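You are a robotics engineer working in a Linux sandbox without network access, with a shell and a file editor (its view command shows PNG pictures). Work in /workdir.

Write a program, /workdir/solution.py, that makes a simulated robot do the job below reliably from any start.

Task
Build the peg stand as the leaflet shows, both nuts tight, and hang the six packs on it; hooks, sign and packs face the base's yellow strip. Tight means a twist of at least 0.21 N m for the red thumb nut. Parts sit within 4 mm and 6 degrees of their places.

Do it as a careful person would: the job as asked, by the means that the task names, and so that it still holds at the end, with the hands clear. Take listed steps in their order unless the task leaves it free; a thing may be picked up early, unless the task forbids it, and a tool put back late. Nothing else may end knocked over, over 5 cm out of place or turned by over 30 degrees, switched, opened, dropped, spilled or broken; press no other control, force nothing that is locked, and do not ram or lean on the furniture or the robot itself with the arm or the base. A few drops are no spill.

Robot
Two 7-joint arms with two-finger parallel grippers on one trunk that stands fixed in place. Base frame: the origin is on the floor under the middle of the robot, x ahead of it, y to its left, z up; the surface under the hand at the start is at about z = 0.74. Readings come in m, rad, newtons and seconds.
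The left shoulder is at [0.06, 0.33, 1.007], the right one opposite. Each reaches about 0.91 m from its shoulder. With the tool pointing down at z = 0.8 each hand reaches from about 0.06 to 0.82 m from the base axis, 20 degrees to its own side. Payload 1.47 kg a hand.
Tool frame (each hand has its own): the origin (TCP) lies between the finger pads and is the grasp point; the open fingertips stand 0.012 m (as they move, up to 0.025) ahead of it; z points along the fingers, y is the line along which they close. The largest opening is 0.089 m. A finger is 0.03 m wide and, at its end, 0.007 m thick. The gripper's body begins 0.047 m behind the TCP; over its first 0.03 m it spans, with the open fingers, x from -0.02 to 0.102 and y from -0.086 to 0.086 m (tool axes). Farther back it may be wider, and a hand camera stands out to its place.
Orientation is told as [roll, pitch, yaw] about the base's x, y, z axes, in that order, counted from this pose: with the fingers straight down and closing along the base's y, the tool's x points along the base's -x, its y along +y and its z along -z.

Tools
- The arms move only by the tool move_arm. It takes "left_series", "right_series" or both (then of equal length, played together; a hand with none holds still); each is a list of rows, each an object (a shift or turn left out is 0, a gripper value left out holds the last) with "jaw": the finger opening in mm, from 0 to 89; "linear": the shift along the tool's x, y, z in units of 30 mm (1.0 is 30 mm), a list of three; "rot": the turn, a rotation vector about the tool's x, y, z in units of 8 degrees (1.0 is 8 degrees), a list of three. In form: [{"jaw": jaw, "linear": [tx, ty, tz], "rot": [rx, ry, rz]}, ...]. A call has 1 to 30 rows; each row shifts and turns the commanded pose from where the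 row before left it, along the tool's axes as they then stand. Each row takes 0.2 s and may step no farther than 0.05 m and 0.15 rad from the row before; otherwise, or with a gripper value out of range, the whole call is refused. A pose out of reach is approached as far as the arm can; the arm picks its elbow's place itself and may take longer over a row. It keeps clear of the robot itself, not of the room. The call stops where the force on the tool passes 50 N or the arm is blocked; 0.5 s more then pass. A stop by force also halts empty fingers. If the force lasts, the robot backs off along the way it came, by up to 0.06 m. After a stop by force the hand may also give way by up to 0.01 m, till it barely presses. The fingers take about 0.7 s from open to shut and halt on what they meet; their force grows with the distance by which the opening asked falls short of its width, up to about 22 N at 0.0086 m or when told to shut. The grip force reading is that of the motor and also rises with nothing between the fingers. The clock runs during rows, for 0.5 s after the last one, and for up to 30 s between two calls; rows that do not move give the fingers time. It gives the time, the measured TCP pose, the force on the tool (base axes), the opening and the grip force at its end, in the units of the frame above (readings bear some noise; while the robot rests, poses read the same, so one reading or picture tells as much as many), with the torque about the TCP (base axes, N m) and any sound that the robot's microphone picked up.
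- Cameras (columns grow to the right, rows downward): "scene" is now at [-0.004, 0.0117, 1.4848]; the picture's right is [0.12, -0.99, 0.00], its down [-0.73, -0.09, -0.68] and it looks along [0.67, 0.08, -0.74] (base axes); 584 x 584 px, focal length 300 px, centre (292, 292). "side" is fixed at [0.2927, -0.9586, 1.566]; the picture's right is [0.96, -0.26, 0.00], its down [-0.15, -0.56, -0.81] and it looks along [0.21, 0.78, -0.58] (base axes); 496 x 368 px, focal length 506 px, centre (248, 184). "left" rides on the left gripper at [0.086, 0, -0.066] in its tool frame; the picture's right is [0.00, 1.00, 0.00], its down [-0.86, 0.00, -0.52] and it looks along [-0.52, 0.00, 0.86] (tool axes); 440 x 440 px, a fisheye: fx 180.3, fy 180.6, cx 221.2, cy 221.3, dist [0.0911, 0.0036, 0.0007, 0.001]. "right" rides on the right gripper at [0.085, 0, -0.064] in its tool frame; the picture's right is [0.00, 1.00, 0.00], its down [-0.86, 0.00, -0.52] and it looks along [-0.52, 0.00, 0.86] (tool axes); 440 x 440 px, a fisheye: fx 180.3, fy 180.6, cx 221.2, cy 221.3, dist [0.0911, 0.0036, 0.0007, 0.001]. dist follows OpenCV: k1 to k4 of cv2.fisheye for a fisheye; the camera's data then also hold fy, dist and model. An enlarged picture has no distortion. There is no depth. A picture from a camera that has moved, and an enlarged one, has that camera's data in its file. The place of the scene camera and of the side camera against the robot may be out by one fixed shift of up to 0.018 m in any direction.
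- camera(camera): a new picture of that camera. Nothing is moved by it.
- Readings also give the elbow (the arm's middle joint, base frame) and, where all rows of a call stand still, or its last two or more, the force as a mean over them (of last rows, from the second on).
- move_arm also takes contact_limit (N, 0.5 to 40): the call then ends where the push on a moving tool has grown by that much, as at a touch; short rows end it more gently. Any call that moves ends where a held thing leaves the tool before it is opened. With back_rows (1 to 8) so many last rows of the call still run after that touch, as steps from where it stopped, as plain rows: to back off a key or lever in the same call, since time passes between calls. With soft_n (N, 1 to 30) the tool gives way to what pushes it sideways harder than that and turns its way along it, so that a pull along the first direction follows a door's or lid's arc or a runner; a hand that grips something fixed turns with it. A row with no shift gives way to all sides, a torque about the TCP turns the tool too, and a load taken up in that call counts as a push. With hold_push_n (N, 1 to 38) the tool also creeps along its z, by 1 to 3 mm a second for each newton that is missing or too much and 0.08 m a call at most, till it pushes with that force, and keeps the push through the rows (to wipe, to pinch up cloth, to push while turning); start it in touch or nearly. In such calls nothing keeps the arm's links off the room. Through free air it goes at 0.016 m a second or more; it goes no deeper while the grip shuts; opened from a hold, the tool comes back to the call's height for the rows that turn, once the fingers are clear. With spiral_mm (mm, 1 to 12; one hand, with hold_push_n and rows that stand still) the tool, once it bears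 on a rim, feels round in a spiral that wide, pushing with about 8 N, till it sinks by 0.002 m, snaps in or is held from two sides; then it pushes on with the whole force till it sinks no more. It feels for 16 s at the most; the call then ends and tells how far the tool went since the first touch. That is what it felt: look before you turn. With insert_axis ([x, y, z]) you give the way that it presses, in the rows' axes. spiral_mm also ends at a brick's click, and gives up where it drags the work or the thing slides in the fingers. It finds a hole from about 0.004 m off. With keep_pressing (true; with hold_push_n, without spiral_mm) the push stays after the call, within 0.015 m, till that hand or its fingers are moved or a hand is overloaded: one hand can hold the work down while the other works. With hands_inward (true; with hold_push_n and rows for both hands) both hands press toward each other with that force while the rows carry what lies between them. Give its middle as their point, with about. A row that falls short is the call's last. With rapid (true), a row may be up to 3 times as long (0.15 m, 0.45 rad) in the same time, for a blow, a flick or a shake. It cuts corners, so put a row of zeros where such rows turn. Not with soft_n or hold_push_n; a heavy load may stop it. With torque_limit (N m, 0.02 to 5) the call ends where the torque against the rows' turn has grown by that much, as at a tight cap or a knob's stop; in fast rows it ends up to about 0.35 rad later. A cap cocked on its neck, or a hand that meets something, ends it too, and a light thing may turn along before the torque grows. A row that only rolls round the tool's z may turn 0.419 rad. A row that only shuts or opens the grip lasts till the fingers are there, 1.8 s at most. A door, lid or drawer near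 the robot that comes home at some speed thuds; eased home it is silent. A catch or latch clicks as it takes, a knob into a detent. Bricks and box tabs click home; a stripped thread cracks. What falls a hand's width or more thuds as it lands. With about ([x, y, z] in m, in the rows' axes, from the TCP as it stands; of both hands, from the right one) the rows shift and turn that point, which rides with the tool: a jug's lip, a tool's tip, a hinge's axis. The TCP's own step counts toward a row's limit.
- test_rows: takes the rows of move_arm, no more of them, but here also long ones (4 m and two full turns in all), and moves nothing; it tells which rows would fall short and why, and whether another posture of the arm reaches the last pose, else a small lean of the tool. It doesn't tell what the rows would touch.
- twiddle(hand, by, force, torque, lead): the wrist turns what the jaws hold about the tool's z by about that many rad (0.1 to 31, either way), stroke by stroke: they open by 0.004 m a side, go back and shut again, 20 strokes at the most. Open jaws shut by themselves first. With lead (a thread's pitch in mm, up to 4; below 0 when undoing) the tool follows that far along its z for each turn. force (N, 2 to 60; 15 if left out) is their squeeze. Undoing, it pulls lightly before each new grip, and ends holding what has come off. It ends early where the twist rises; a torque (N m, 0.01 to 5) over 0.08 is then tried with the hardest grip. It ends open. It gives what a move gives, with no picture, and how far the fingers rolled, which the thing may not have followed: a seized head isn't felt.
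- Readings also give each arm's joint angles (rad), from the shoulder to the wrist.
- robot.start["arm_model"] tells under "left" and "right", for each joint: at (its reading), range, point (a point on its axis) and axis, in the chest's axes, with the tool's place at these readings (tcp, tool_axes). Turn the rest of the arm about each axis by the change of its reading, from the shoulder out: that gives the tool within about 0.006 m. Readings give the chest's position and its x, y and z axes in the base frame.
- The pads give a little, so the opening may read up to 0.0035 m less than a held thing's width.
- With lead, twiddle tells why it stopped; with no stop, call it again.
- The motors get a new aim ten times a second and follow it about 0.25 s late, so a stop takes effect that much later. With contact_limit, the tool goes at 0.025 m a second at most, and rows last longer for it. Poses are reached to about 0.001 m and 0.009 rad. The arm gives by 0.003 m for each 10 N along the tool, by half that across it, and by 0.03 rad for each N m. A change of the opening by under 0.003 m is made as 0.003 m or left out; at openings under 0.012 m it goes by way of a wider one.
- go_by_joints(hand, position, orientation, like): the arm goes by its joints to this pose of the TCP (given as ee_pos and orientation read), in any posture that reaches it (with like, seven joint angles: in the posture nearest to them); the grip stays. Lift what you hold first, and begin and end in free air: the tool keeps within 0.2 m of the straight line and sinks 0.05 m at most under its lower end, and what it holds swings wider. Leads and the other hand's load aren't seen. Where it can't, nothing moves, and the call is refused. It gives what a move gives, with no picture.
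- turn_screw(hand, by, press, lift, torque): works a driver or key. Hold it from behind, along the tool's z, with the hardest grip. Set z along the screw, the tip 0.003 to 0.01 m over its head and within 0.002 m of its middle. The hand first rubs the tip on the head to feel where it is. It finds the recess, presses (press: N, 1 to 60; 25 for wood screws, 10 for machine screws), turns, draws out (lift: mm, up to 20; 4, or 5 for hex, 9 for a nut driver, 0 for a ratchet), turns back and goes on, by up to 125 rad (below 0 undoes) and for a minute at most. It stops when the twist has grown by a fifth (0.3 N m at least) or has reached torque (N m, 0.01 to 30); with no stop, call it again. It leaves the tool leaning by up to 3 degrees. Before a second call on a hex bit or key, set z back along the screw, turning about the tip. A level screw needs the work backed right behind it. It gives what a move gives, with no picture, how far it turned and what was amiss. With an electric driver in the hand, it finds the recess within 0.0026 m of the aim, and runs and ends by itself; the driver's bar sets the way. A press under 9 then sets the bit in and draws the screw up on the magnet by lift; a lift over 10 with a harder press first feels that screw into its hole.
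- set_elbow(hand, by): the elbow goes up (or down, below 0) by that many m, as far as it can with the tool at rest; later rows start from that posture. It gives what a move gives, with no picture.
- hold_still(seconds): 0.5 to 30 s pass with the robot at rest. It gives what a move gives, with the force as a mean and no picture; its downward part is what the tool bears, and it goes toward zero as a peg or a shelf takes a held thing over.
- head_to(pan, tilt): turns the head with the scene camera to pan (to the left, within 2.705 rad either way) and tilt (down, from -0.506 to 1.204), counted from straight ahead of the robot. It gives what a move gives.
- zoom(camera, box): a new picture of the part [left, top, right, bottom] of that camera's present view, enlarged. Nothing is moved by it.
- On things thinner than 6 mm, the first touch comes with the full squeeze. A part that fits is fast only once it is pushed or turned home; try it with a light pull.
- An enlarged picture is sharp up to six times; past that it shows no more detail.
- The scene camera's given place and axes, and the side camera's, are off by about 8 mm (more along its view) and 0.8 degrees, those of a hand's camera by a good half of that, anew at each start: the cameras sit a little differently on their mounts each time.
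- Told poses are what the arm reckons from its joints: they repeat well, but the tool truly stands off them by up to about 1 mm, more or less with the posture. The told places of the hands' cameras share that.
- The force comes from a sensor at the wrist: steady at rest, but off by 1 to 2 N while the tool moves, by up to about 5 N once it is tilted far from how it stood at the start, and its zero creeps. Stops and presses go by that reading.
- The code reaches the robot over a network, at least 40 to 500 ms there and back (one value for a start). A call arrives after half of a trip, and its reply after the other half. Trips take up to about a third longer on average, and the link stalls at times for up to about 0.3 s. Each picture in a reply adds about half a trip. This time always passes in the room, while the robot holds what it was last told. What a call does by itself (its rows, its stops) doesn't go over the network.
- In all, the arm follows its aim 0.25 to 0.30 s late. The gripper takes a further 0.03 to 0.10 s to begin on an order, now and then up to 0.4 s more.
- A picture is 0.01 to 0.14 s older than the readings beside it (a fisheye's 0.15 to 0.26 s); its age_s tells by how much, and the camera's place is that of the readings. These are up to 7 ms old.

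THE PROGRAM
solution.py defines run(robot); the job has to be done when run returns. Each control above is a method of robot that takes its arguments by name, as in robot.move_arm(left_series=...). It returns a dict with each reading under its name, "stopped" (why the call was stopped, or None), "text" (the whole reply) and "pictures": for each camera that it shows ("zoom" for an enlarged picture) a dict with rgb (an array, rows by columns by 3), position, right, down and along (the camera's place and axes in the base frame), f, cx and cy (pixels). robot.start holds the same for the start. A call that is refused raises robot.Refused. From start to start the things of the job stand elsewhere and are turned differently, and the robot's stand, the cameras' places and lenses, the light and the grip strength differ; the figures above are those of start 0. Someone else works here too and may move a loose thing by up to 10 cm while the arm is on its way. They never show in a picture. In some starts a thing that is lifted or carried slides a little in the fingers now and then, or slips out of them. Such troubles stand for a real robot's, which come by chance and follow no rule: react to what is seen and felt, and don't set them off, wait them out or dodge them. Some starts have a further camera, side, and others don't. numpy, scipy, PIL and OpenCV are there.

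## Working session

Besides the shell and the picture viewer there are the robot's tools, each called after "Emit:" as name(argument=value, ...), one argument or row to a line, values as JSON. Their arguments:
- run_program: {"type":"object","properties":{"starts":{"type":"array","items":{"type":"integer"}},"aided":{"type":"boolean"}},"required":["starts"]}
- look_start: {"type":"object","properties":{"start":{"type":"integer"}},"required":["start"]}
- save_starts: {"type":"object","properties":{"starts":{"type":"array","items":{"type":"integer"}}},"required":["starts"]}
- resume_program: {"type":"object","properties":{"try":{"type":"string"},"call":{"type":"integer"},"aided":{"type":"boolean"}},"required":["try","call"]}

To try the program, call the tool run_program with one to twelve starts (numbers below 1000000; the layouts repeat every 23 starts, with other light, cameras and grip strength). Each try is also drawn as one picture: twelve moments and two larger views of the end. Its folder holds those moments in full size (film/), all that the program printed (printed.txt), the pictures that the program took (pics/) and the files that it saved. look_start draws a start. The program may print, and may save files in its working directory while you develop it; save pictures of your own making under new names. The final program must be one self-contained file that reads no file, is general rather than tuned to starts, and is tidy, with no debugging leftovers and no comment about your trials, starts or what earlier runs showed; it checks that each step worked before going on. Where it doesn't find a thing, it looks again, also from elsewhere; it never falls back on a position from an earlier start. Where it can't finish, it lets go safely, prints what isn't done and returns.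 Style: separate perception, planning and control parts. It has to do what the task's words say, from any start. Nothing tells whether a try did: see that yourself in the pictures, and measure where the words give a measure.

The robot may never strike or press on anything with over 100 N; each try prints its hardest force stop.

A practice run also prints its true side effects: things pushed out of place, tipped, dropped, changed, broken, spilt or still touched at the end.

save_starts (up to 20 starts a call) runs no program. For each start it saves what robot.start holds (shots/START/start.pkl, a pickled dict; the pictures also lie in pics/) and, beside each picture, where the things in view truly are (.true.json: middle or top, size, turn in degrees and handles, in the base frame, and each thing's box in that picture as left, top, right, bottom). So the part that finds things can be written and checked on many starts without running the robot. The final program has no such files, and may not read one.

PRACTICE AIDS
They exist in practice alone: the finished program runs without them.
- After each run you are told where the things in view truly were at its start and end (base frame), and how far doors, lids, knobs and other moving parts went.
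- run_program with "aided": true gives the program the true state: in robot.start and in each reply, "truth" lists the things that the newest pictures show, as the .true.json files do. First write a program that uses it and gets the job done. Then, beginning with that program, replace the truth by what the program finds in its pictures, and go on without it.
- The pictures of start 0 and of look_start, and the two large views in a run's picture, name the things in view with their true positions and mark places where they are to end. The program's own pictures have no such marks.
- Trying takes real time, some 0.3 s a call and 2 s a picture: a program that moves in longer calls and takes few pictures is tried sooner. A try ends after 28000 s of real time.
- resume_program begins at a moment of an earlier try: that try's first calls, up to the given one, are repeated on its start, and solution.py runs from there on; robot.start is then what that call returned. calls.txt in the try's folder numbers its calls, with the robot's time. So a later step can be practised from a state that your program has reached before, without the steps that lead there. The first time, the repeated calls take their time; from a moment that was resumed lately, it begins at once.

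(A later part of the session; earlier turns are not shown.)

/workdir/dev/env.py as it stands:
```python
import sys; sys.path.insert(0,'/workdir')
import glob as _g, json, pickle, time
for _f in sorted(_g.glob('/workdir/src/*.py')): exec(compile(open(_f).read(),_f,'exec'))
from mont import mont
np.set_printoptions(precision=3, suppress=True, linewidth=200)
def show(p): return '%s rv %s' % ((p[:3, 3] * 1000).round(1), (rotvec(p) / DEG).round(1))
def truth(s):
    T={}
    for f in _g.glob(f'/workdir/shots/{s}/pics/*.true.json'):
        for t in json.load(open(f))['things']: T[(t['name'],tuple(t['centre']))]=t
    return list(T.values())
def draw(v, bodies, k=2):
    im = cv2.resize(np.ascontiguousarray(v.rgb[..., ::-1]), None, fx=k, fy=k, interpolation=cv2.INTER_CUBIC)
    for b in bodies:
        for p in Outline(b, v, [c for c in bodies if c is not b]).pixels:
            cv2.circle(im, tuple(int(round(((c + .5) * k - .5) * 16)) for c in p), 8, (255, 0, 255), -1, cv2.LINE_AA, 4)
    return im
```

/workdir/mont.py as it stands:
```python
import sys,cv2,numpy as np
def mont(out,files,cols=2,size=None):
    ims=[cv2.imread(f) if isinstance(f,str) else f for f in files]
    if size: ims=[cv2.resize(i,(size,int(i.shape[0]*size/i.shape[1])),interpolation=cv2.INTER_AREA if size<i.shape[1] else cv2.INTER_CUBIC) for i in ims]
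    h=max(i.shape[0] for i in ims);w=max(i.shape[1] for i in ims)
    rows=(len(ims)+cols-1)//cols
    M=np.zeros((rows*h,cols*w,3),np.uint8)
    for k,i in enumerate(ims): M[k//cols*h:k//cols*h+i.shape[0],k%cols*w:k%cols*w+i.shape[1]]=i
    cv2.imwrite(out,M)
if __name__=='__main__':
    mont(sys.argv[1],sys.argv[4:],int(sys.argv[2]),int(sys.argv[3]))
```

```bash
cd /workdir && cat src/f_planning.py
```

```text
# ---------------------------------------------------------------------------
# Planning: reach and routes
# ---------------------------------------------------------------------------

WRIST_BACK, WRIST_OFFSET, ARM_LENGTH = 0.247, 0.076, 0.649
TWIST_RANGE = (-15 * DEG, 375 * DEG)
LEAST_REACH, CRUISE_CLEARANCE, HAND_PAD = 0.010, 0.028, 2.0
STANCE_SCALE = np.array([1, 1, 1, 0.16, 0.16, 0.16])


def wrist_from_shoulder(arm, tools):
    return tools[..., :3, 3] - WRIST_BACK * tools[..., :3, 2] - arm.shoulder


def reach_margin(arm, tools):
    """How far each tool pose lies inside the arm's range."""
    wrist = wrist_from_shoulder(arm, tools)
    along = (wrist * tools[..., :3, 2]).sum(-1)
    across = np.sqrt(np.maximum((wrist ** 2).sum(-1) - along ** 2, 0))
    return np.minimum(ARM_LENGTH - np.hypot(across - WRIST_OFFSET, along), wrist[..., 0] - 0.13)


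def bearing(arm, tools):
    wrist = wrist_from_shoulder(arm, tools)
    return np.arctan2(wrist[..., 1], wrist[..., 0])


def stance_of(tool):
    """A tool pose as six numbers: its position, the swing of the fingers from straight down, and its yaw."""
    axis = np.cross(-EZ, tool[:3, 2])
    swing = axis / np.sinc(math.acos(np.clip(-tool[2, 2], -1, 1)) / math.pi)
    return np.r_[tool[:3, 3], swing[:2], yaw_of(turn(-swing) @ tool[:3, :3] @ FINGERS_DOWN)]


def tools_of(stances):
    stances = np.reshape(stances, (-1, 6))
    tools = np.tile(np.eye(4), (len(stances), 1, 1))
    tools[:, :3, 3] = stances[:, :3]
    tools[:, :3, :3] = turn(stances[:, 3:] * (1, 1, 0)) @ turn(stances[:, 3:] * (0, 0, 1)) @ FINGERS_DOWN
    return tools


def present_stance(arm):
    """The arm's stance, with the yaw wound as far as the wrist's last joint is."""
    stance = stance_of(arm.pose)
    expected = bearing(arm, arm.pose) + arm.sign * (arm.joints[6] + 195 * DEG)
    stance[5] = expected + wrap(stance[5] - expected)
    return stance


def within_reach(arm, stance, margin):
    """The stance drawn toward the shoulder until it has this margin."""
    stance = np.array(stance)
    for _ in range(4):
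        short = max(0.0, margin - reach_margin(arm, tools_of(stance))[0])
        stance[:2] -= short * unit(stance[:2] - (0.35, 0.7 * arm.shoulder[1]))
    return stance


def outlines(arm, start, end):
    """Rough ways from one stance to another, as lists of stances."""
    yield [start, end]
    lowest, rng = max(start[2], end[2]), np.random.default_rng(1)
    for height in lowest + np.array([0.0, 0.025, 0.055, 0.09, 0.13, 0.18, 0.24]):
        up, down = (within_reach(arm, np.r_[s[:2], height, s[3:]], 0.015) for s in (start, end))
        yield [start, up, down, end]
        for _ in range(10):
            middle = np.r_[rng.uniform((0.3, -0.2), (0.62, 0.2)) + (0, 0.4 * arm.shoulder[1]), height, 0, 0, 0]
            turn_from, turn_to = (within_reach(arm, np.r_[middle[:3], s[3:]], 0.02) for s in (start, end))
            yield [start, up, turn_from, turn_to, down, end]
            yield [start, up, (turn_from + turn_to) / 2, down, end]


def stance_gap(a, b):
    return np.linalg.norm((np.asarray(a) - b) * STANCE_SCALE, axis=-1)


def stances_along(way):
    return np.vstack([way[0]] + [np.linspace(a, b, 2 + int(stance_gap(a, b) / 0.012))[1:]
                                 for a, b in zip(way, way[1:]) if stance_gap(a, b) > MM])


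class Passage:
    """The room that a tool and its load have between two stances."""

    def __init__(self, arm, start, end, obstacles):
        self.arm, self.ends, self.obstacles = arm, np.array([start, end]), obstacles
        self.end_room = self.room(tools_of(self.ends))[:, None]
        self.least_reach = min(LEAST_REACH, *reach_margin(arm, tools_of(self.ends))) - 2 * MM
        self.random = np.random.default_rng(2)

    def room(self, tools):
        arm = self.arm
        room = separation(tools, hand_shape(round(arm.width), HAND_PAD).solids, self.obstacles, CRUISE_CLEARANCE)
        if arm.held:
            room = np.minimum(room, separation(tools @ arm.offset, arm.held.shape.solids, self.obstacles,
                                               CRUISE_CLEARANCE))
        return room

    def tolls(self, stances):
        """What it costs to pass through each stance: more close to things, endless too close or out of reach."""
        tools, from_ends = tools_of(stances), stance_gap(stances, self.ends[:, None])
        room = self.room(tools)
        needed = np.minimum((self.end_room - 1.5 * MM + 0.1 * from_ends).min(0), 0.008)
        wanted = np.minimum((self.end_room + 0.6 * from_ends).min(0), CRUISE_CLEARANCE)
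        allowed = (room >= needed) & (reach_margin(self.arm, tools) >= self.least_reach)
        return np.where(allowed, 6 * np.maximum(wanted - room, 0), np.inf)

    def cost(self, way):
        return stance_gap(way[:-1], way[1:]).sum() + self.tolls(stances_along(way)).sum()

    def explore(self):
        """A way found by growing random trees from both ends until they meet, or None."""
        trees = [[[end]] for end in self.ends]
        for attempt in range(500):
            share, spread = self.random.uniform(-0.5, 1.5), self.random.choice((0.03, 0.08, 0.15))
            aim = self.ends[0] + np.clip(share, 0, 1) * (self.ends[1] - self.ends[0])
            aim = aim + spread * self.random.normal(size=6) * (1, 1, 1, 2, 2, 4)
            tips = {}
            for side in (attempt % 2, 1 - attempt % 2):
                branch = trees[side][stance_gap([branch[-1] for branch in trees[side]], aim).argmin()]
                stances = stances_along([branch[-1], aim])
                free = np.argmax(np.r_[np.isinf(self.tolls(stances)), True])
                trees[side] += [[*branch, stance] for stance in stances[max(free - 1, 0):0:-4]]
                tips[side] = [*branch, stances[max(free - 1, 0)]]
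                aim = tips[side][-1]
            if stance_gap(tips[0][-1], tips[1][-1]) < 2 * MM:
                return self.ease(tips[0] + tips[1][-2::-1])
        return None

    def ease(self, way):
        """The way made shorter and roomier by leaving out and shifting its corners."""
        for _ in range(150):
            if len(way) > 2:
                k = self.random.integers(1, len(way) - 1)
                shifted = way[k] + 0.012 * self.random.normal(size=6) / STANCE_SCALE
                way[k - 1:k + 2] = min(([way[k - 1], *corner, way[k + 1]] for corner in ([way[k]], [], [shifted])),
                                       key=self.cost)
        return way


def routes(arm, target, obstacles):
    """Ways for the tool to a pose that keep it and its load clear of the obstacles, the best first."""
    start, end = present_stance(arm), stance_of(target)
    queue, passages = [], []
    for winding in range(-2, 3):
        wound = end + (0, 0, 0, 0, 0, 2 * math.pi * winding)
        twist = arm.sign * (wound[5] - bearing(arm, target))
        if TWIST_RANGE[0] < twist < TWIST_RANGE[1]:
            strain = 0.5 * max(0.0, abs(twist - math.pi) - 160 * DEG)
            passages.append(Passage(arm, start, wound, obstacles))
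            queue += [(stance_gap(way[:-1], way[1:]).sum() + strain, passages[-1], way)
                      for way in outlines(arm, start, wound)]
    given = 0
    while queue and given < 8:
        queue.sort(key=lambda entry: -entry[0])
        cost, passage, way = queue.pop()
        if passage is None:
            given += 1
            yield [*tools_of(stances_along(way)), target]
        elif np.isfinite(toll := passage.tolls(stances_along(way)).sum()):
            queue.append((cost + toll, None, way))
    for passage in passages * 2:
        if way := passage.explore():
            yield [*tools_of(stances_along(way)), target]


def parking(arm):
    """A pose beside the work area, with the upper arm upright and the wrist wound as it is, but off its stops."""
    outward = arm.sign * 30 * DEG
    twist = np.clip(arm.sign * (present_stance(arm)[5] - bearing(arm, arm.pose)), 60 * DEG, 290 * DEG)
    return frame(arm.shoulder + (0.47 * math.cos(outward), 0.47 * math.sin(outward), 0.06),
                 tool_axes(outward + arm.sign * twist))


def plain_posture(arm):
    """Rough joint angles that hold the present pose with the elbow right above the line to the wrist."""
    outward = bearing(arm, arm.pose)
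    twist = np.clip(arm.sign * (present_stance(arm)[5] - outward), 10 * DEG, 350 * DEG)
    return [-arm.sign * outward, 0.0, 0.0, 1.8, 0.0, 1.4, twist - math.pi]


def vantage(arm, point, yaw, height, obstacles):
    """A pose from which the hand's camera looks down at a point, facing along the yaw, or as near as it gets."""
    back = 0.6 * (height + 0.065) - 0.086
    stance = np.r_[point[:2] - back * np.array([math.cos(yaw), math.sin(yaw)]), point[2] + height, 0, 0, yaw]
    stance[0] = max(stance[0], 0.3)
    for _ in range(20):
        tool = tools_of(within_reach(arm, stance, 0.03))[0]
        if Body(hand_shape(89, HAND_PAD), tool).clearance(obstacles, 0.05) > 0.04:
            break
        stance[:3] += (-0.01, 0, 0.012)
    return tool


# ---------------------------------------------------------------------------
# Planning: grips, relays and the place of the base
# ---------------------------------------------------------------------------

HOP_COST, STEEPEST = 2.5, 62 * DEG
Hop = collections.namedtuple('Hop', 'arm grip part source target final')


def way_out(shape, poses, tools, grip):
    """The shift that takes the open fingers off a thing and clear of it."""
    across, along = tools[..., :3, 1], tools[..., :3, 2]
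    away = EZ - across[..., 2:] * across - along
    away /= np.linalg.norm(away, axis=-1, keepdims=True) + 1e-9
    tips = tools[..., :3, 3] + fingertip(grip.width) * MM * along
    lowest = (tips * away).sum(-1) - 15 * MM * np.abs((tools[..., :3, 0] * away).sum(-1))
    corners = shape.corners() @ poses[..., :3, :3].swapaxes(-1, -2) + poses[..., None, :3, 3]
    return away * ((corners * away[..., None, :]).sum(-1).max(-1) - lowest + 12 * MM)[..., None]


def reach_cost(arm, tools):
    """The cost of working through the tool poses (..., step, 4, 4) with an arm; endless out of reach."""
    margin = reach_margin(arm, tools).min(-1)
    first = tools[..., 0, :, :]
    twist = arm.sign * (np.arctan2(-first[..., 0, 1], first[..., 1, 1]) - bearing(arm, first))
    cost = (1.5 * np.clip(1 - margin / 0.04, 0, 1) + 0.5 * np.clip(1 - np.abs(wrap(twist)) / (45 * DEG), 0, 1)
            + 3 * np.maximum(-arm.sign * first[..., 1, 3] - 0.08, 0))
    return np.where(margin > LEAST_REACH, cost, np.inf)


def grip_options(shape, poses, entry, obstacles, arms=()):
    """Each grip's cost at each pose, whatever the arm, and the tool poses that it passes through there.

    `entry` is the thing's way in, as shifts in its own axes, or None for straight up and down.
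    """
    poses = np.reshape(poses, (-1, 4, 4))
    ways = [raised(poses, 0.035)] if entry is None else [poses @ step for step in entry[:2]]
    costs = np.full((len(poses), len(shape.grips)), np.inf)
    tools = np.zeros((*costs.shape, 3 + len(ways), 4, 4))
    for g, grip in enumerate(shape.grips):
        at = poses @ grip.pose
        out = way_out(shape, poses, at, grip)
        tools[:, g] = np.stack([at, moved(at, out / 2), moved(at, out)] + [way @ grip.pose for way in ways], 1)
        costs[:, g] = grip.cost + 0.7 * (np.arccos(np.clip(-at[:, 2, 2], -1, 1)) / (45 * DEG)) ** 2
    costs[-tools[:, :, 0, 2, 2] < math.cos(STEEPEST)] = np.inf
    if arms:
        costs[np.all([np.isinf(reach_cost(arm, tools)) for arm in arms], 0)] = np.inf
    for width, opening in {(grip.width, grip.opening) for grip in shape.grips}:
        alike = np.array([(grip.width, grip.opening) == (width, opening) for grip in shape.grips])
        tightest = np.full(costs.shape, 4 * MM)
        jaws = [(0, width + 5 * (entry is None)), (0, opening), (1, opening), (2, opening)]
        for step, jaw in jaws + [(3 + k, width) for k in range(len(ways))]:
            open_ = np.isfinite(costs) & alike & (tightest > 0.3 * MM)
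            room = separation(tools[open_][:, step], hand_shape(jaw, HAND_PAD).solids, obstacles, 4 * MM)
            tightest[open_] = np.minimum(tightest[open_], room)
        costs += np.where(tightest > 0.3 * MM, 1 - tightest / (4 * MM), np.inf)
    return costs, tools


def grip_costs(arms, shape, poses, entry, obstacles):
    """The cost of each grip with each arm at each pose, as (pose, arm, grip)."""
    costs, tools = grip_options(shape, poses, entry, obstacles, arms)
    return np.stack([costs + reach_cost(arm, tools) for arm in arms], 1)


def slot_bias(slot):
    """Rules out the grips with which a slot cannot be filled: a nut is turned from above, a pack led from the front."""
    fits = {'nut': lambda grip: grip.cost == 0, 'pack': lambda grip: grip.pose[1, 0] < 0}.get(slot.shape.kind)
    return np.array([0.0 if fits is None or fits(grip) else np.inf for grip in slot.shape.grips])


def takings(arms, part, obstacles):
    """The poses in which a part may be gripped and the costs of the grips there.

    A part with rockings may be gripped aslant: it tips over into the line of the closing fingers.
    """
    twins = part.shape.twins(part.pose)
    sources = np.array([*twins, *(part.pose @ rocking for rocking in part.shape.rockings)])
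    costs = grip_costs(arms, part.shape, sources, None, obstacles)
    costs[len(twins):] += 1.2
    return sources, costs


def finger_room(world, arms, part):
    """Where the fingers will need to be to grip the other things that lie about."""
    fingers = []
    for body in world.others(part):
        if body.slot is None and body.kind in ('bar', 'sign', 'nut'):
            sources, costs = takings(arms, body, world.others(body, part) + [TABLE])
            k, _, g = np.unravel_index(costs.argmin(), costs.shape)
            grip = body.shape.grips[g]
            reach = grip.opening / 2 + 9
            fingers.append(Body(block('fingers', (-12, 12), (-reach, reach), (0, 20)), sources[k] @ grip.pose))
    return fingers


def resting_places(shape, room_map, wishes):
    """Poses in which a part can be set down on the table near the wished points, and the room round each."""
    places, found = grid(*WORK_AREA, 0.005), {}
    places = places[room_map[cells(places)] > 0.012]
    for r, rest in enumerate(shape.rests if shape.kind == 'nut' else shape.rests[:1]):
        repeats = shape.folds if abs(rest[2, 2]) > 0.99 else 1
        for k in range(math.ceil(12 / repeats)):
            turned = spin(EZ, k * 30 * DEG) @ rest
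            rim = np.unique(np.round(apply(turned, shape.points)[:, :2] / 0.004), axis=0) * 0.004
            room = np.minimum(room_map[cells(places[:, None, :2] + rim)].min(1), 0.05)
            for wish in wishes:
                best = np.argmax(6 * room - np.linalg.norm(places[:, :2] - wish[:2], axis=1) - (room < 0.006))
                if room[best] >= 0.006:
                    found[r, k, best] = moved(turned, places[best]), room[best]
    return [pose for pose, _ in found.values()], np.array([room for _, room in found.values()])


RELAY_RISK = {'post': 3.0, 'bar': 0.5, 'sign': 0.5, 'hook': 2.0, 'nut': 0.0, 'pack': 0.5}


def plan_transfer(world, arms, part, slot, goal, relays, keep_out=()):
    """The cheapest way to bring a part to its slot, if need be by setting it down and gripping it anew.

    With bodies to keep out of, it is set down clear of them first. Gives the whole cost and the first hop.
    """
    shape, others = part.shape, world.others(part)
    sources, take = takings(arms, part, others + [TABLE])
    targets = goals = shape.twins(goal)
    give = grip_costs(arms, shape, goals, slot.entry, others + [TABLE]) + slot_bias(slot)
    if relays:
        others += keep_out[-1:]
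        room_map = world.room_map([*others, *keep_out, *finger_room(world, arms, part)])
        wishes = [np.array([0.35, 0.0]), (part.position + goal[:3, 3]) / 2, part.position]
        spots, room = resting_places(shape, room_map, wishes[:2 if shape.kind == 'nut' else 3])
        drops = np.array([0, 3, 6] if shape.kind == 'nut' else [0]) * MM
        laid = np.array([[shape.twins(raised(spot, drop)) for spot in spots] for drop in drops])
        laid = laid.reshape(len(drops), len(spots), shape.folds, 4, 4)
        costs = grip_costs(arms, shape, laid, None, others + [TABLE]).reshape(*laid.shape[:3], *give.shape[1:])
        take_up, set_down = costs[0].min(1), costs + 150 * drops[:, None, None, None, None] + RELAY_RISK[shape.kind]
        set_down += np.maximum(1 - room / 0.02, 0)[:, None, None, None]
        onward = np.full(len(spots), np.inf)
        for _ in range(3):
            best = np.minimum(give.min(0), (set_down.min((0, 2)) + onward[:, None, None]).min(0, initial=np.inf))
            onward = (take_up + best).min((1, 2)) + HOP_COST
        set_down = (set_down + onward[:, None, None, None]).reshape(-1, *give.shape[1:])
        give = np.concatenate([give + (np.inf if keep_out else 0), set_down])
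        targets = np.concatenate([goals, laid.reshape(-1, 4, 4)])
    total = take.min(0) + give.min(0)
    a, g = np.unravel_index(total.argmin(), total.shape)
    source = sources[take[:, a, g].argmin()]
    turning = np.arccos(np.clip((np.einsum('nij,ij->n', targets[:, :3, :3], source[:3, :3]) - 1) / 2, -1, 1))
    target = (give[:, a, g] + 0.1 * turning).argmin()
    return total[a, g], Hop(arms[a], shape.grips[g], part, source, targets[target], target < len(goals))


def plan_step(world, arms, slot):
    """The next hop toward filling a slot, or None if no loose part can be brought there."""
    goal, parts = world.goal(slot), world.loose(slot.shape)
    plans = [plan_transfer(world, arms, part, slot, goal, False) for part in parts]
    if min((cost for cost, _ in plans), default=np.inf) > 2 * HOP_COST:
        plans += [plan_transfer(world, arms, part, slot, goal, True) for part in parts]
    cost, hop = min(plans, key=lambda plan: plan[0], default=(np.inf, None))
    return hop if np.isfinite(cost) else None


def plan_clearing(world, arms, parts, sweep):
    """A hop that takes one of the parts out of the way of the base's sweep, or None."""
    plans = []
    for part in parts:
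        slot = next(slot for slot in STEPS if slot.shape is part.shape)
        plans.append(plan_transfer(world, arms, part, slot, sweep[-1].pose @ slot.pose, True, sweep))
    cost, hop = min(plans, key=lambda plan: plan[0])
    return hop if np.isfinite(cost) else None


def build_costs(world, arms, shifts):
    """What it would cost to do all steps with the base moved by each of the shifts."""
    base, total = world.one('base'), np.zeros(len(shifts))
    stand, supply = [base, TABLE], {}
    for slot in STEPS[1:]:
        shape, goal = slot.shape, base.pose @ slot.pose
        if shape not in supply:
            supply[shape] = [takings(arms, part, world.others(part) + [TABLE])[1].min(0) for part in world.loose(shape)]
        costs, tools = grip_options(shape, shape.twins(goal)[::max(1, shape.folds // 4)], slot.entry, stand)
        costs += slot_bias(slot)
        usable = np.nonzero(np.isfinite(costs))
        tools = shifts[:, None, None] @ tools[usable]
        give = np.stack([costs[usable] + reach_cost(arm, tools) for arm in arms], 1)
        cost = give.min((1, 2), initial=np.inf) + HOP_COST + RELAY_RISK[shape.kind]
        for take in sorted(supply[shape], key=lambda costs: -costs.min())[:1]:
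            if np.isfinite(take.min()):
                cost = np.minimum(cost, (give + take[:, usable[1]] - take.min()).min((1, 2), initial=np.inf))
        total += np.minimum(cost, 100)
        stand.append(Body(shape, goal))
    return total


Drag = collections.namedtuple('Drag', 'target grips clearing')


def plan_drag(world, arms):
    """Where to pull the base with both hands so that all steps are in easy reach; None if it may stay."""
    base = world.one('base')
    steps = np.array(list(itertools.product(np.arange(-0.24, 0.001, 0.015), np.arange(-0.09, 0.1, 0.03),
                                            np.arange(-45, 46, 15) * DEG)))
    targets = np.array([flat(*(base.position + (x, y, 0)), yaw_of(base.pose) + yaw) for x, y, yaw in steps])
    sweeps = np.array([[blend(base.pose, target, share) for share in (0.2, 0.4, 0.6, 0.8, 1)] for target in targets])

    def swept_room(bodies):
        return separation(sweeps, base.shape.solids, bodies, 0.02).reshape(len(targets), -1).min(1)

    fixtures = [body for body in world.bodies if body.kind in FIXTURES]
    movable = world.others(base, *fixtures)
    free = swept_room(fixtures) > min(0.012, base.clearance(fixtures) - MM)
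    room_map = world.room_map([])
    free &= np.array([room_map[cells(apply(target, base.shape.points[::4]))].min() > 0.012 for target in targets])
    blocked = np.array([swept_room([body]) < min(0.015, base.clearance([body]) - MM) for body in movable])
    effort = 2.5 + 8 * np.hypot(steps[:, 0], steps[:, 1]) + 1.5 * np.abs(steps[:, 2]) + 3.0 * blocked.sum(0)
    choices = np.flatnonzero(free)
    costs = build_costs(world, arms, np.concatenate([targets[choices] @ inverse(base.pose), [UP]]))
    obstacles = world.others(base) + [TABLE]
    start = grip_costs(arms, base.shape, base.pose, None, obstacles)[0]
    for k in np.argsort(costs[:-1] + effort[choices])[:40]:
        choice = choices[k]
        if costs[k] + effort[choice] >= costs[-1]:
            break
        blockers = [body for body, row in zip(movable, blocked) if row[choice]]
        sweep = [base.at(pose) for pose in sweeps[choice]]
        holds = start + grip_costs(arms, base.shape, targets[choice], None, world.others(base, *blockers) + [TABLE])[0]
        pairs = [(holds[0, i] + holds[1, j], i, j) for i, j in itertools.product(*map(np.flatnonzero, np.isfinite(holds)))
                 if hands_apart(arms, [base.shape.grips[i], base.shape.grips[j]], (base.pose, targets[choice]))]
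        clearing = plan_clearing(world, arms, blockers, sweep) if pairs and blockers else None
        if pairs and (clearing or not blockers):
            return Drag(targets[choice], [base.shape.grips[i] for i in min(pairs)[1:]], clearing)
    return None


def hands_apart(arms, grips, poses):
    """Whether two hands on the base keep clear of each other, with the arms uncrossed."""
    shape = hand_shape(grips[0].opening, 8.0)
    for pose in poses:
        left, right = (pose @ grip.pose for grip in grips)
        if left[1, 3] < right[1, 3] - 0.06 or Body(shape, left).clearance([Body(shape, right)]) < 0.02:
            return False
    return True
```

```bash
cd /workdir && cat src/h_job.py; cat dev/spy.py; cat build.sh; cat dev/replay.py; cat dev/lg.sh
```

```text
# ---------------------------------------------------------------------------
# Control: handling of the parts
# ---------------------------------------------------------------------------

HEAD_TILT = 0.88
NUT_TORQUE, THREAD_PITCH, THREAD_LENGTH = 0.3, 1.0, 6 * MM


class Handler:
    """Carries out the planned moves and checks each of them."""

    def __init__(self, rig, world, observer):
        self.rig, self.world, self.observer = rig, world, observer

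    def obstacles(self, arm):
        return self.world.others(arm.held) + [TABLE] + [other.hand for other in self.rig.arms if other is not arm]

    def travel(self, arm, target):
        """Takes the tool through free air to a pose."""
        if np.all(np.array(gap(arm.pose, target)) < (MM, DEG)):
            return
        for way in itertools.islice(routes(arm, target, self.obstacles(arm)), 12):
            if arm.can_follow(way):
                stop = arm.move(*way[1:], step=CARRY_STEP if arm.held else FREE_STEP)
                self.check(arm, stop)
                if np.any(np.array(gap(arm.pose, target)) > (0.01, 4 * DEG)):
                    raise Mishap(f'the {arm.name} hand fell short')
                return
        raise Mishap(f'there is no way for the {arm.name} hand')

    def check(self, arm, stop):
        """Raises a mishap if a move ended early or the held thing no longer sits as it was gripped."""
        if arm.held and not arm.grips_well():
            raise Mishap(f'the {arm.held.kind} slipped')
        if stop:
            raise Mishap(f'the {arm.name} hand was stopped')

    def park(self):
        """Takes both hands out of the head's view, and undoes the drift of the elbows."""
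        for arm in sorted(self.rig.arms, key=lambda arm: -arm.pose[2, 3]):
            if np.linalg.norm(arm.pose[:3, 3] - parking(arm)[:3, 3]) > 0.02:
                self.travel(arm, parking(arm))
            if abs(arm.joints[2]) > 0.45:
                arm.change_posture(plain_posture(arm))

    def pick(self, hop):
        """Looks at a part from close by, grips it and lifts it clear."""
        arm, grip, part = hop.arm, hop.grip, hop.part
        arm.set_jaw(grip.opening)
        tool = hop.source @ grip.pose
        self.travel(arm, moved(tool, way_out(part.shape, hop.source, tool, grip)))
        relation = inverse(part.pose) @ hop.source
        self.observer.inspect(arm, part)
        source = nearest_spin(part.pose, hop.source) if part.kind == 'nut' else part.pose @ relation
        tool = source @ grip.pose
        others = self.world.others(part) + [TABLE]
        if gap(source, hop.source)[1] > 10 * DEG or Body(hand_shape(grip.opening), tool).clearance(others) < -0.5 * MM:
            return False
        self.travel(arm, moved(tool, way_out(part.shape, source, tool, grip)))
        self.check(arm, arm.move(tool, contact_limit=6) or arm.settle(tool, contact_limit=6))
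        arm.set_jaw(grip.squeeze)
        arm.take(part, grip)
        if not arm.grips_well():
            arm.let_go()
            raise Mishap(f'the fingers did not close on the {part.kind} as they should')
        self.check(arm, arm.move(raised(arm.pose, 0.035), step=0.009))
        return True

    def withdraw(self, arm):
        """Opens the fingers and takes them off the thing."""
        part, grip = arm.held, arm.grip
        arm.let_go()
        self.check(arm, arm.move(moved(arm.pose, way_out(part.shape, part.pose, arm.pose, grip)), step=0.01))

    def tool_for(self, arm, pose):
        return pose @ inverse(arm.offset)

    def set_down(self, arm, target):
        """Sets the held thing down on the table."""
        self.travel(arm, self.tool_for(arm, raised(target, 0.035)))
        self.lower(arm, target, 2 * MM)
        self.withdraw(arm)

    def mount(self, arm, slot, target):
        """Brings the held part into its slot and checks that it sits there."""
        part = arm.held
        twin = inverse(self.world.goal(slot)) @ target
        self.travel(arm, self.tool_for(arm, raised(target @ slot.entry[0], 0.012 * (part.kind != 'pack'))))
        if part.kind == 'pack':
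            self.hang(arm, slot)
        else:
            self.insert(arm, slot, twin)
        if part.kind == 'nut':
            self.tighten(arm, slot)
        self.withdraw(arm)
        if not self.observer.confirm(arm, part, slot):
            raise Mishap(f'the {slot.name} does not sit in its place')
        self.world.install(part, slot)

    def lower(self, arm, pose, beyond):
        """Lowers the held thing to a pose, the last bit slowly, and on by up to `beyond` until it touches."""
        force = 3 if arm.held.kind in ('bar', 'sign', 'pack') else 4
        near = self.tool_for(arm, raised(pose, 3 * MM))
        if not (arm.pose[2, 3] > near[2, 3] + MM and arm.move(near, contact_limit=force)):
            arm.move(self.tool_for(arm, raised(pose, -beyond)), step=CREEP_STEP, contact_limit=force)
        self.check(arm, '')

    def insert(self, arm, slot, twin):
        """Lowers the held part into or onto its seat, feeling for it where it does not go in."""
        part, slack = arm.held, slot.mouth / 4
        for attempt in range(3):
            above = raised(self.world.goal(slot) @ slot.entry[0] @ twin, 0.012 * (attempt > 0))
            self.check(arm, arm.move(self.tool_for(arm, above), contact_limit=4))
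            goal = self.observer.align(arm, slot) @ twin
            seated = raised(goal, THREAD_LENGTH if part.kind == 'nut' else 0.0)
            self.check(arm, arm.settle(self.tool_for(arm, raised(goal, slot.mouth + 3 * MM)), contact_limit=4))
            self.lower(arm, seated, slack)
            if part.position[2] > seated[2, 3] + slack:
                arm.feel_in(10, 4)
                self.check(arm, '')
            if part.position[2] < seated[2, 3] + slack:
                return
            self.check(arm, arm.move(raised(arm.pose, 0.012)))
        raise Mishap(f'the {slot.name} does not go in')

    def tighten(self, arm, slot):
        """Spins the held nut down its stud until the twist is reached."""
        for _ in range(6):
            stop = self.rig.call('twiddle', hand=arm.name, by=25, lead=THREAD_PITCH, torque=NUT_TORQUE, force=15)
            if stop:
                break
        if 'rose to the torque' not in stop:
            arm.let_go()
            raise Mishap(f'the {slot.name} did not run down tight')

    def hang(self, arm, slot):
        """Threads the held pack onto its hook."""
        for _ in range(3):
            goal = self.observer.align(arm, slot)
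            look, *way = [self.tool_for(arm, goal @ step) for step in slot.entry]
            self.check(arm, arm.move(way[0], step=0.008) or arm.settle(way[0]))
            stop = arm.move(*way[1:3], step=CREEP_STEP, contact_limit=3) or arm.move(way[-1], contact_limit=3)
            if not stop:
                arm.settle(way[-1], contact_limit=3)
                self.lower(arm, goal, 1.5 * MM)
                return
            back = arm.pose[:3, 3] @ goal[:3, 1] - MM
            self.check(arm, arm.move(*[pose for pose in way[::-1] if pose[:3, 3] @ goal[:3, 1] < back], look))
        raise Mishap(f'the {slot.name} does not go onto its hook')

    def drag_base(self, drag):
        """Pulls the base over the table by its two sockets."""
        base, arms = self.world.one('base'), self.rig.arms
        for arm, grip in zip(arms, drag.grips):
            arm.set_jaw(grip.opening)
            tool = base.pose @ grip.pose
            self.travel(arm, moved(tool, way_out(base.shape, base.pose, tool, grip)))
            self.observer.inspect(arm, base)
        for arm, grip in zip(arms, drag.grips):
            self.check(arm, arm.move(base.pose @ grip.pose, contact_limit=6))
        self.rig.play({arm: [{'jaw': 0.0}] for arm in arms})
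        distance, angle = gap(base.pose, drag.target)
        shares = np.linspace(0, 1, 2 + int((distance + 0.15 * angle) / 0.006))
        holds = [inverse(base.pose) @ arm.pose for arm in arms]
        if all(abs(arm.width - grip.width) < 1.5 for arm, grip in zip(arms, drag.grips)):
            ways = [[blend(base.pose, drag.target, share) @ hold for share in shares] for hold in holds]
            self.rig.play({arm: [row_between(a, b) for a, b in zip(way, way[1:])] for arm, way in zip(arms, ways)})
        self.rig.play({arm: [{'jaw': grip.opening}] for arm, grip in zip(arms, drag.grips)})
        self.rig.play({arm: [row_between(arm.pose, raised(arm.pose, 0.01))] * 6 for arm in arms})
        self.world.put_base(drag.target)

    def make_safe(self):
        """Frees the hands after a mishap and lifts them clear."""
        for arm in self.rig.arms:
            if arm.held and arm.grips_anything():
                floor = self.world.on_floor([arm.held.middle])[0, 2]
                arm.move(raised(arm.pose, floor - arm.held.corners[:, 2].min() - 2 * MM), contact_limit=3)
            if arm.held:
                self.world.forget(arm.held)
                arm.let_go()
            for _ in range(5):
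                if arm.hand.clearance(self.world.bodies + [TABLE]) < 0.012 or arm.pose[2, 3] < 0.84:
                    arm.move(tools_of(within_reach(arm, stance_of(raised(arm.pose, 0.03)), 0.005))[0], contact_limit=10)


def nearest_spin(pose, like):
    """The pose of a round thing, spun about its axis so that it is turned most like the given one."""
    between = pose[:3, :3].T @ like[:3, :3]
    pose = pose @ spin(EZ, math.atan2(between[1, 0] - between[0, 1], between[0, 0] + between[1, 1]))
    return flat(*pose[:3, 3], yaw_of(pose)) if lean_of(pose) < 8 * DEG else pose


def row_between(a, b):
    twist = twist_between(a, b)
    return {'linear': (twist[:3] / ROW_SHIFT).tolist(), 'rot': (twist[3:] / ROW_TURN).tolist()}


# ---------------------------------------------------------------------------
# The job
# ---------------------------------------------------------------------------

TRIES_PER_STEP = 6


class Job:
    def __init__(self, robot):
        self.rig, self.world = Rig(robot), World()
        self.observer = Observer(self.rig, self.world)
        self.handler = Handler(self.rig, self.world, self.observer)

    def undone(self):
        return [slot for slot in STEPS[1:] if not self.world.mounted(slot)]

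    def prepare(self):
        """Clears the view, finds the things and calibrates the cameras on the base."""
        self.rig.call('head_to', pan=0.0, tilt=HEAD_TILT)
        self.handler.park()
        table_view, hand_views = self.observer.first_survey(), []
        base = self.world.one('base')
        if base is None:
            raise Mishap('the base is not to be seen')
        for arm in self.rig.arms:
            for yaw in np.array([15, 110, 250]) * DEG:
                self.handler.travel(arm, vantage(arm, base.position, arm.sign * yaw, 0.2, self.world.bodies))
                hand_views.append(self.observer.hand_view(arm, base.corners, 0.05))
            self.handler.park()
        if not self.observer.calibrate(table_view, [view for view in hand_views if view]):
            raise Mishap('the cameras do not agree on the base')

    def shift(self, hop, slot=None):
        if self.handler.pick(hop):
            if hop.final:
                self.handler.mount(hop.arm, slot, hop.target)
            else:
                self.handler.set_down(hop.arm, hop.target)

    def advance(self, slot):
        """Does the next thing toward filling a slot."""
        arms = self.rig.arms
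        drag = plan_drag(self.world, arms) if slot is STEPS[1] else None
        if drag and drag.clearing:
            self.shift(drag.clearing)
        elif drag:
            self.handler.drag_base(drag)
        else:
            hop = plan_step(self.world, arms, slot)
            if hop is None:
                raise Mishap(f'no part for the {slot.name} is found within reach')
            self.shift(hop, slot)

    def run(self):
        self.prepare()
        tries = collections.Counter()
        while self.undone() and tries[self.undone()[0]] < TRIES_PER_STEP:
            slot = self.undone()[0]
            tries[slot] += 1
            try:
                self.advance(slot)
            except Mishap as mishap:
                print(f'{slot.name}: {mishap}')
                self.handler.make_safe()
            self.handler.park()
            self.observer.survey()


def run(robot):
    job = Job(robot)
    try:
        job.run()
    except (Mishap, robot.Refused) as reason:
        print(f'Stopped: {reason}')
        job.handler.make_safe()
    undone = job.undone()
    print('Not done: ' + ', '.join(slot.name for slot in undone) if undone else 'The peg stand is built and stocked.')


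# ===== dev only =====
import sys, pickle, time, traceback
np.set_printoptions(precision=1, suppress=True, linewidth=200)
_NAME = {'peg stand base': 'base', 'cross bar': 'bar', 'header sign': 'sign', 'red thumb nut': 'nut', 'white post': 'post', 'peg hook': 'hook'}
def _key(shape): return shape.colour if shape.kind == 'pack' else shape.kind
def _show(p): return '%s y%.0f l%.0f' % ((p[:3, 3] * 1000).round(1), yaw_of(p) / DEG, lean_of(p) / DEG)
def _tool(p): s = stance_of(p); return '%s y%.0f t%.0f' % ((p[:3, 3] * 1000).round(1), s[5] / DEG, np.hypot(s[3], s[4]) / DEG)
def _pack(p): return {**p, 'rgb': (cv2.imencode('.png', p['rgb'])[1])}
def snapshot(job):
    w = job.world
    return dict(bodies=[(_key(b.shape), b.pose.copy(), STEPS.index(b.slot) if b.slot else None) for b in w.bodies], clutter=np.packbits(w.clutter),
                cams={n: (c.mount, c.grey) for n, c in job.observer.cameras.items()},
                readings={k: v for k, v in job.rig.readings.items() if k not in ('pictures', 'text', 'truth')},
                held={a.name: (w.bodies.index(a.held), [g is a.grip for g in a.held.shape.grips].index(True), a.offset) for a in job.rig.arms if a.held in w.bodies})
def restore(job, s):
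    w = job.world; w.bodies = []; w.clutter = np.unpackbits(s['clutter'])[:w.clutter.size].reshape(w.clutter.shape) if 'clutter' in s else w.clutter
    for k, p, i in s['bodies']:
        b = Body(SHAPES.get(k) or PACKS[k], p); b.slot = STEPS[i] if i else None; w.bodies.append(b)
    for n, (m, g) in s['cams'].items(): job.observer.cameras[n].mount, job.observer.cameras[n].grey = m, g
    for a in job.rig.arms:
        a.held = None
        if a.name in s['held']:
            i, g, o = s['held'][a.name]; a.held = w.bodies[i]; a.grip = a.held.shape.grips[g]; a.offset = o
class Spy:
    def __init__(s, robot):
        s.r, s.start, s.Refused, s.n, s.pics, s.truth, s.job, s.clock = robot, robot.start, robot.Refused, 0, [], [], None, 0
    def __getattr__(s, name):
        def call(**kw):
            s.n += 1; r = getattr(s.r, name)(**kw); s.clock = r.get('clock', s.clock)
            if name in ('zoom', 'camera'):
                s.pics.append(_pack(list(r['pictures'].values())[-1])); t = r.get('truth') or []
                if isinstance(t, dict): t = t.get('things', [])
                s.truth = list(t) + [u for u in s.truth if all(u['name'] != v['name'] or np.linalg.norm(np.subtract(u['centre'], v['centre'])) > .01 for v in t)]
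            elif name == 'test_rows':
                if any('fall short' in k for k in r): print('   #%d test_rows:' % s.n, r['text'][:230].replace('\n', ' '))
            else:
                for h in ('left', 'right'):
                    if h + '_series' in kw or kw.get('hand') == h:
                        P = frame(r[h + '_ee_pos'], Rotation.from_euler('xyz', r[h + '_orientation']).as_matrix() @ FINGERS_DOWN); rows = kw.get(h + '_series', [])
                        o = ' '.join('%s=%s' % (k[:5], v) for k, v in kw.items() if not k.endswith(('series', 'axis', 'hand')))
                        ex = ' '.join('%s=%s' % (k[-12:], v) for k, v in r.items() if 'rolled' in k or 'since' in k or 'sound' in k or 'hear' in k)
                        print('   #%d %.0fs %s %s%s %s %s F%s w%.1f J%s %s %s' % (s.n, s.clock, h[0].upper(), len(rows) or name, ' jaw%.0f' % rows[0]['jaw'] if rows and 'jaw' in rows[0] else '', o, _tool(P), np.array(r[h + '_wrist_force']), r[h + '_grip_width'] * 1000, np.array(r[h + '_joint angles']), (r['stopped'] or '').split(';')[0].replace('stopped in ', '').replace('the force on the tool changed by as much as was asked', 'TOUCH').replace(' (%s hand)' % h, '')[:90], ex))
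            return r
        return call
    def err(s, b):
        ts = [t for t in s.truth if _NAME.get(t['name'], t['name'].split()[0]) == _key(b.shape)]
        if not ts: return ''
        t = min(ts, key=lambda t: np.linalg.norm(b.middle - t['centre'])); f = b.shape.folds
        return '%s e%s a%.0f t%.0f/%s' % (_key(b.shape), (b.middle - t['centre']) * 1000, wrap((yaw_of(b.pose) - t['yaw'] * DEG) * f) / f / DEG, lean_of(b.pose) / DEG, t['tilt'])
def spied(robot):
    sys.stdout = open('log.txt', 'w', buffering=1); spy = Spy(robot); job = spy.job = Job(spy)
    pickle.dump({**{k: v for k, v in robot.start.items() if k != 'pictures'}, 'pictures': {k: _pack(p) for k, p in robot.start.get('pictures', {}).items()}}, open('start.pkl', 'wb'))
    def describe(a):
        if isinstance(a, Arm): return ('arm', a.name)
        if isinstance(a, Slot): return ('slot', STEPS.index(a))
        if isinstance(a, Body): return ('body', job.world.bodies.index(a)) if a in job.world.bodies else None
        if isinstance(a, View): return ('view', a.camera.name, _pack(a.picture), [(b.shape.solids, b.pose) for b in a.screens])
        if isinstance(a, list): return ('list', [describe(x) for x in a])
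        return ('raw', a)
    init = View.__init__
    def keep(v, c, p, sc=()): init(v, c, p, sc); v.picture = p
    View.__init__ = keep
    def watch(name):
        f = getattr(job.observer, name)
        def g(*args):
            rec = dict(method=name, args=[describe(a) for a in args], before=snapshot(job)); n = spy.n; spy.pics = []; spy.truth = spy.truth if name == 'calibrate' else []; t0 = time.process_time(); out = 'MISHAP'
            rec['overview'] = _pack(job.observer.overview.picture) if job.observer.overview else None
            try: out = f(*args); return out
            finally:
                rec.update(pics=spy.pics, truth=spy.truth, after=snapshot(job)); pickle.dump(rec, open('o%04d_%s.pkl' % (n, name), 'wb'))
                bs = [a for a in args if isinstance(a, Body)] + [a.held for a in args if isinstance(a, Arm) and a.held] + [job.world.mounted(a.host) for a in args if isinstance(a, Slot) and name == 'align']
                lack = [_key(sh) for sh in [*SHAPES.values(), *PACKS.values()] if job.world.lacks(sh) > 0]
                if name in ('survey', 'calibrate'): bs = [b for b in job.world.bodies if spy.err(b) and not b.slot and min(np.linalg.norm(b.middle - t['centre']) for t in spy.truth) > .005]
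                print(' o%04d %s %.1fs %s %s %s' % (n, name, time.process_time() - t0, ' '.join('slid%s/%.0f' % (1000 * twist_between(inverse(a.offset), a.grip.pose)[:3], gap(inverse(a.offset), a.grip.pose)[1] / DEG) for a in args if isinstance(a, Arm) and a.held) if isinstance(out, (np.ndarray, View)) or out is None else out, 'lack %s' % lack if lack else '', '; '.join(spy.err(b) or _key(b.shape) + _show(b.pose) for b in bs if b)))
        setattr(job.observer, name, g)
    for name in ('first_survey', 'calibrate', 'survey', 'search', 'inspect', 'align', 'confirm', 'recheck', 'verify'):
        if hasattr(job.observer, name): watch(name)
    pick, advance = job.handler.pick, job.advance
    def pick2(hop): print(' HOP', hop.arm.name, _key(hop.part.shape), _show(hop.source), '->', _show(hop.target), 'final' if hop.final else 'relay', 'grip', _tool(hop.grip.pose)); return pick(hop)
    def advance2(slot): print('== %s  #%d %.0fs cpu %.0fs' % (slot.name, spy.n, spy.clock, time.process_time())); pickle.dump(snapshot(job), open('s%04d.pkl' % spy.n, 'wb')); return advance(slot)
    job.handler.pick, job.advance = pick2, advance2
    return spy, job
_run, _Job = run, Job
def run(robot):
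    global Job
    t0 = time.time(); spy, job = spied(robot); Job = lambda robot: job
    try: experiment(spy, job) if 'experiment' in globals() else _run(spy)
    except Exception: print(traceback.format_exc()); print('CRASH', traceback.format_exc()[-300:], file=sys.__stdout__)
    finally: Job = _Job
    print('END #%d %.0fs cpu %.0fs real %.0fs' % (spy.n, spy.clock, time.process_time(), time.time() - t0))
#!/bin/bash
# ./build.sh final | dev | <experiment file>
cd /workdir; cat src/*.py > solution.py
if [ "$1" != final ]; then cat dev/spy.py >> solution.py; [ "$1" != dev ] && cat "$1" >> solution.py; fi
python3 -m py_compile solution.py && rm -rf __pycache__; wc -l solution.py
exec(open('/workdir/dev/env.py').read())
exec(open('/workdir/dev/spy.py').read().split('_run, _Job')[0])
def _un(p): return {**p,'rgb':cv2.imdecode(p['rgb'],1)}
class Replay:
    def __init__(s,start,pics): s.start,s.pics=start,list(pics)
    def zoom(s,**k): return {'pictures':{'zoom':_un(s.pics.pop(0))}}
    def camera(s,camera): return {'pictures':{camera:_un(s.pics.pop(0))}}
def rundir(n):
    n=str(n).split(':'); return sorted(_g.glob('/workdir/runs/%03d_start%s'%(int(n[0]),n[1] if len(n)>1 else '*')))[0]
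def load(run,n,state='before'):
    d=rundir(run); f=_g.glob(d+'/o%04d_*.pkl'%n)[0] if isinstance(n,int) else sorted(_g.glob(d+'/o*_%s.pkl'%n))[0]
    rec=pickle.load(open(f,'rb')); st=pickle.load(open(d+'/start.pkl','rb')); st['pictures']={k:_un(p) for k,p in st['pictures'].items()}
    job=Job(Replay(st,rec['pics'])); job.rig.readings.update(rec[state]['readings']); restore(job,rec[state])
    if rec['overview']: job.observer.overview=View(job.observer.cameras['scene'],_un(rec['overview']))
    def un(a):
        if a[0]=='arm': return job.rig.arms[a[1]=='right']
        if a[0]=='slot': return STEPS[a[1]]
        if a[0]=='body': return job.world.bodies[a[1]]
        if a[0]=='list': return [un(x) for x in a[1]]
        if a[0]=='view':
            sc=[]
            for so,p in a[3]: sh=Shape('limb'); sh.solids=so; sc.append(Body(sh,p))
            return View(job.observer.cameras[a[1]],_un(a[2]),sc)
        return a[1]
    job.views=[]
    for m in ('hand_view','scene_view','table_view'):
        def w(*a,f=getattr(job.observer,m),**k):
            v=f(*a,**k); job.views+=[v] if v else []; return v
        setattr(job.observer,m,w)
    job.args=[un(a) for a in rec['args']] if state=='before' else []; job.rec=rec; job.spy=Spy.__new__(Spy); job.spy.truth=rec['truth']
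    job.redo=lambda: getattr(job.observer,rec['method'])(*job.args)
    return job
def state(run,n):
    d=rundir(run); s=pickle.load(open(d+'/s%04d.pkl'%n,'rb')); st=pickle.load(open(d+'/start.pkl','rb')); st['pictures']={k:_un(p) for k,p in st['pictures'].items()}
    job=Job(Replay(st,[])); job.rig.readings.update(s['readings']); restore(job,s); return job
if __name__=='__main__' and sys.argv[0].endswith('replay.py'):
    ims=[]
    for n in sys.argv[2:]:
        job=load(sys.argv[1],int(n))
        try: print(job.rec['method'], type(job.redo()))
        except Mishap as m: print('mishap',m)
        ims+=[draw(v,job.world.bodies,1.4 if v.size[0]<500 else 1.06) for v in job.views]
    mont('/tmp/a.png',ims,3 if ims[0].shape[1]<700 else 1)
#!/bin/bash
# lg.sh RUN:start from to   (call numbers); without numbers: only the non-move lines
d=$(ls -d /workdir/runs/$(printf %03d ${1%%:*})_start${1##*:}); 
if [ -z "$2" ]; then grep -v '^   #\| survey [0-9.]*s *$' $d/log.txt | cut -c1-${W:-200}; else
awk -v a=$2 -v b=${3:-99999} '{ if (match($0,/^   #[0-9]+/)) n=substr($1,2)+0; if (n>=a && n<=b) print }' $d/log.txt | sed 's/ J\[[^]]*\]//; s/posit=.*like=\[[^]]*\]//; s/  */ /g' | cut -c1-${W:-200}; fi
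```

```bash
cd /workdir && cat dev/stats.py | head -40; for d in runs/021_* runs/022_*; do echo $d; grep -n "left the tool\|slipped" $d/log.txt | sed 's/ J\[[^]]*\]//' | cut -c1-190; done; cat dev/env.py; cat dev/t4.py dev/mv.py
```

```text
import sys,glob,re,collections
for run in sys.argv[1:]:
    c=collections.defaultdict(collections.Counter); rolls=[]
    for f in sorted(glob.glob('/workdir/runs/%03d_*/log.txt'%int(run))):
        kind=None; tot=0
        for l in open(f):
            if l.startswith(' HOP'): kind=l.split()[2]; kind='pack' if kind in('green','pink','blue') else kind; kind+='-relay' if 'relay' in l else ''; c[kind]['hops']+=1; tot=0
            elif ' align ' in l: c[kind]['align']+=1
            elif 'spira' in l: c[kind]['spiral']+=1
            elif 'test_rows' in l: c[kind]['testfail']+=1
            elif 'left the tool' in l: c[kind]['left']+=1
            if 'rolled=' in l:
                tot+=float(re.search(r'rolled=([-\d.]+)',l).group(1))
                if 'torque asked' in l: rolls.append(round(tot,1))
            m=re.search(r'(sound|hear)\S*=(.*)',l)
            if m: c[kind][m.group(2)[:30]]+=1
    for k,v in c.items(): print(k,dict(v))
    print(rolls)
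runs/021_start257
runs/021_start267
runs/021_start269
runs/021_start271
runs/022_start276
runs/022_start280
400:   #491 1038s R 12 conta=3 [492.8  38.6 876.4] y-3 t3 F[ 0.4  0.6 -0.1] w52.8 row 1: the held thing left the tool 
runs/022_start281
runs/022_start290
77:   #108 174s L 18  [367.   -6.2 885.8] y80 t0 F[ 0.3 -0.1 -0.4] w0.0 row 4: the held thing left the tool 
78:cross bar: the bar slipped
runs/022_start292
343:   #430 891s R 25  [411.8  47.6 899.6] y-11 t0 F[ 0.6  0.9 -0.9] w53.2 row 21: the held thing left the tool 
344:front pink pack: the pack slipped
runs/022_start293
import sys; sys.path.insert(0,'/workdir')
import glob as _g, json, pickle, time
for _f in sorted(_g.glob('/workdir/src/*.py')): exec(compile(open(_f).read(),_f,'exec'))
from mont import mont
np.set_printoptions(precision=3, suppress=True, linewidth=200)
def show(p): return '%s rv %s' % ((p[:3, 3] * 1000).round(1), (rotvec(p) / DEG).round(1))
def truth(s):
    T={}
    for f in _g.glob(f'/workdir/shots/{s}/pics/*.true.json'):
        for t in json.load(open(f))['things']: T[(t['name'],tuple(t['centre']))]=t
    return list(T.values())
def draw(v, bodies, k=2):
    im = cv2.resize(np.ascontiguousarray(v.rgb[..., ::-1]), None, fx=k, fy=k, interpolation=cv2.INTER_CUBIC)
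    for b in bodies:
        for p in Outline(b, v, [c for c in bodies if c is not b]).pixels:
            cv2.circle(im, tuple(int(round(((c + .5) * k - .5) * 16)) for c in p), 8, (255, 0, 255), -1, cv2.LINE_AA, 4)
    return im
# redo recorded observer calls of a kind and print errors: t4.py method RUN:start ...
exec(open('/workdir/dev/replay.py').read().replace("__name__=='__main__'","False"))
for run in sys.argv[2:]:
    for f in sorted(_g.glob(rundir(run)+'/o*_%s.pkl'%sys.argv[1])):
        n=int(f.split('/o')[-1][:4]); job=load(run,n); w=job.world
        job.rig.robot.pics+=job.rig.robot.pics[:1]
        for b in w.bodies:
            if b.slot: b.pose=w.one('base').pose@b.slot.pose
        try: out=job.redo()
        except Mishap as m: out=m
        bs=[a for a in job.args if isinstance(a,Body)]+[a.held for a in job.args if isinstance(a,Arm) and a.held]+[w.mounted(a.host) for a in job.args if isinstance(a,Slot) and sys.argv[1]=='align']
        np.set_printoptions(precision=1)
        print(run,n,'' if isinstance(out,np.ndarray) else out,'; '.join(job.spy.err(b) for b in bs))
# mv.py RUN:start/n ...  -> small montage of the views of these observer calls
exec(open('/workdir/dev/replay.py').read().replace("__name__=='__main__'","False"))
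ims=[]
for a in sys.argv[1:]:
    run,n=a.split('/'); job=load(run,int(n))
    try: out=job.redo(); print(a,job.rec['method'],out if isinstance(out,(bool,np.bool_)) else '')
    except Mishap as m: print(a,'mishap',m)
    ims+=[draw(v,job.world.bodies,440/v.size[1]) for v in job.views]
mont('/tmp/a.png',ims,3 if ims[0].shape[1]<700 else 1)
```

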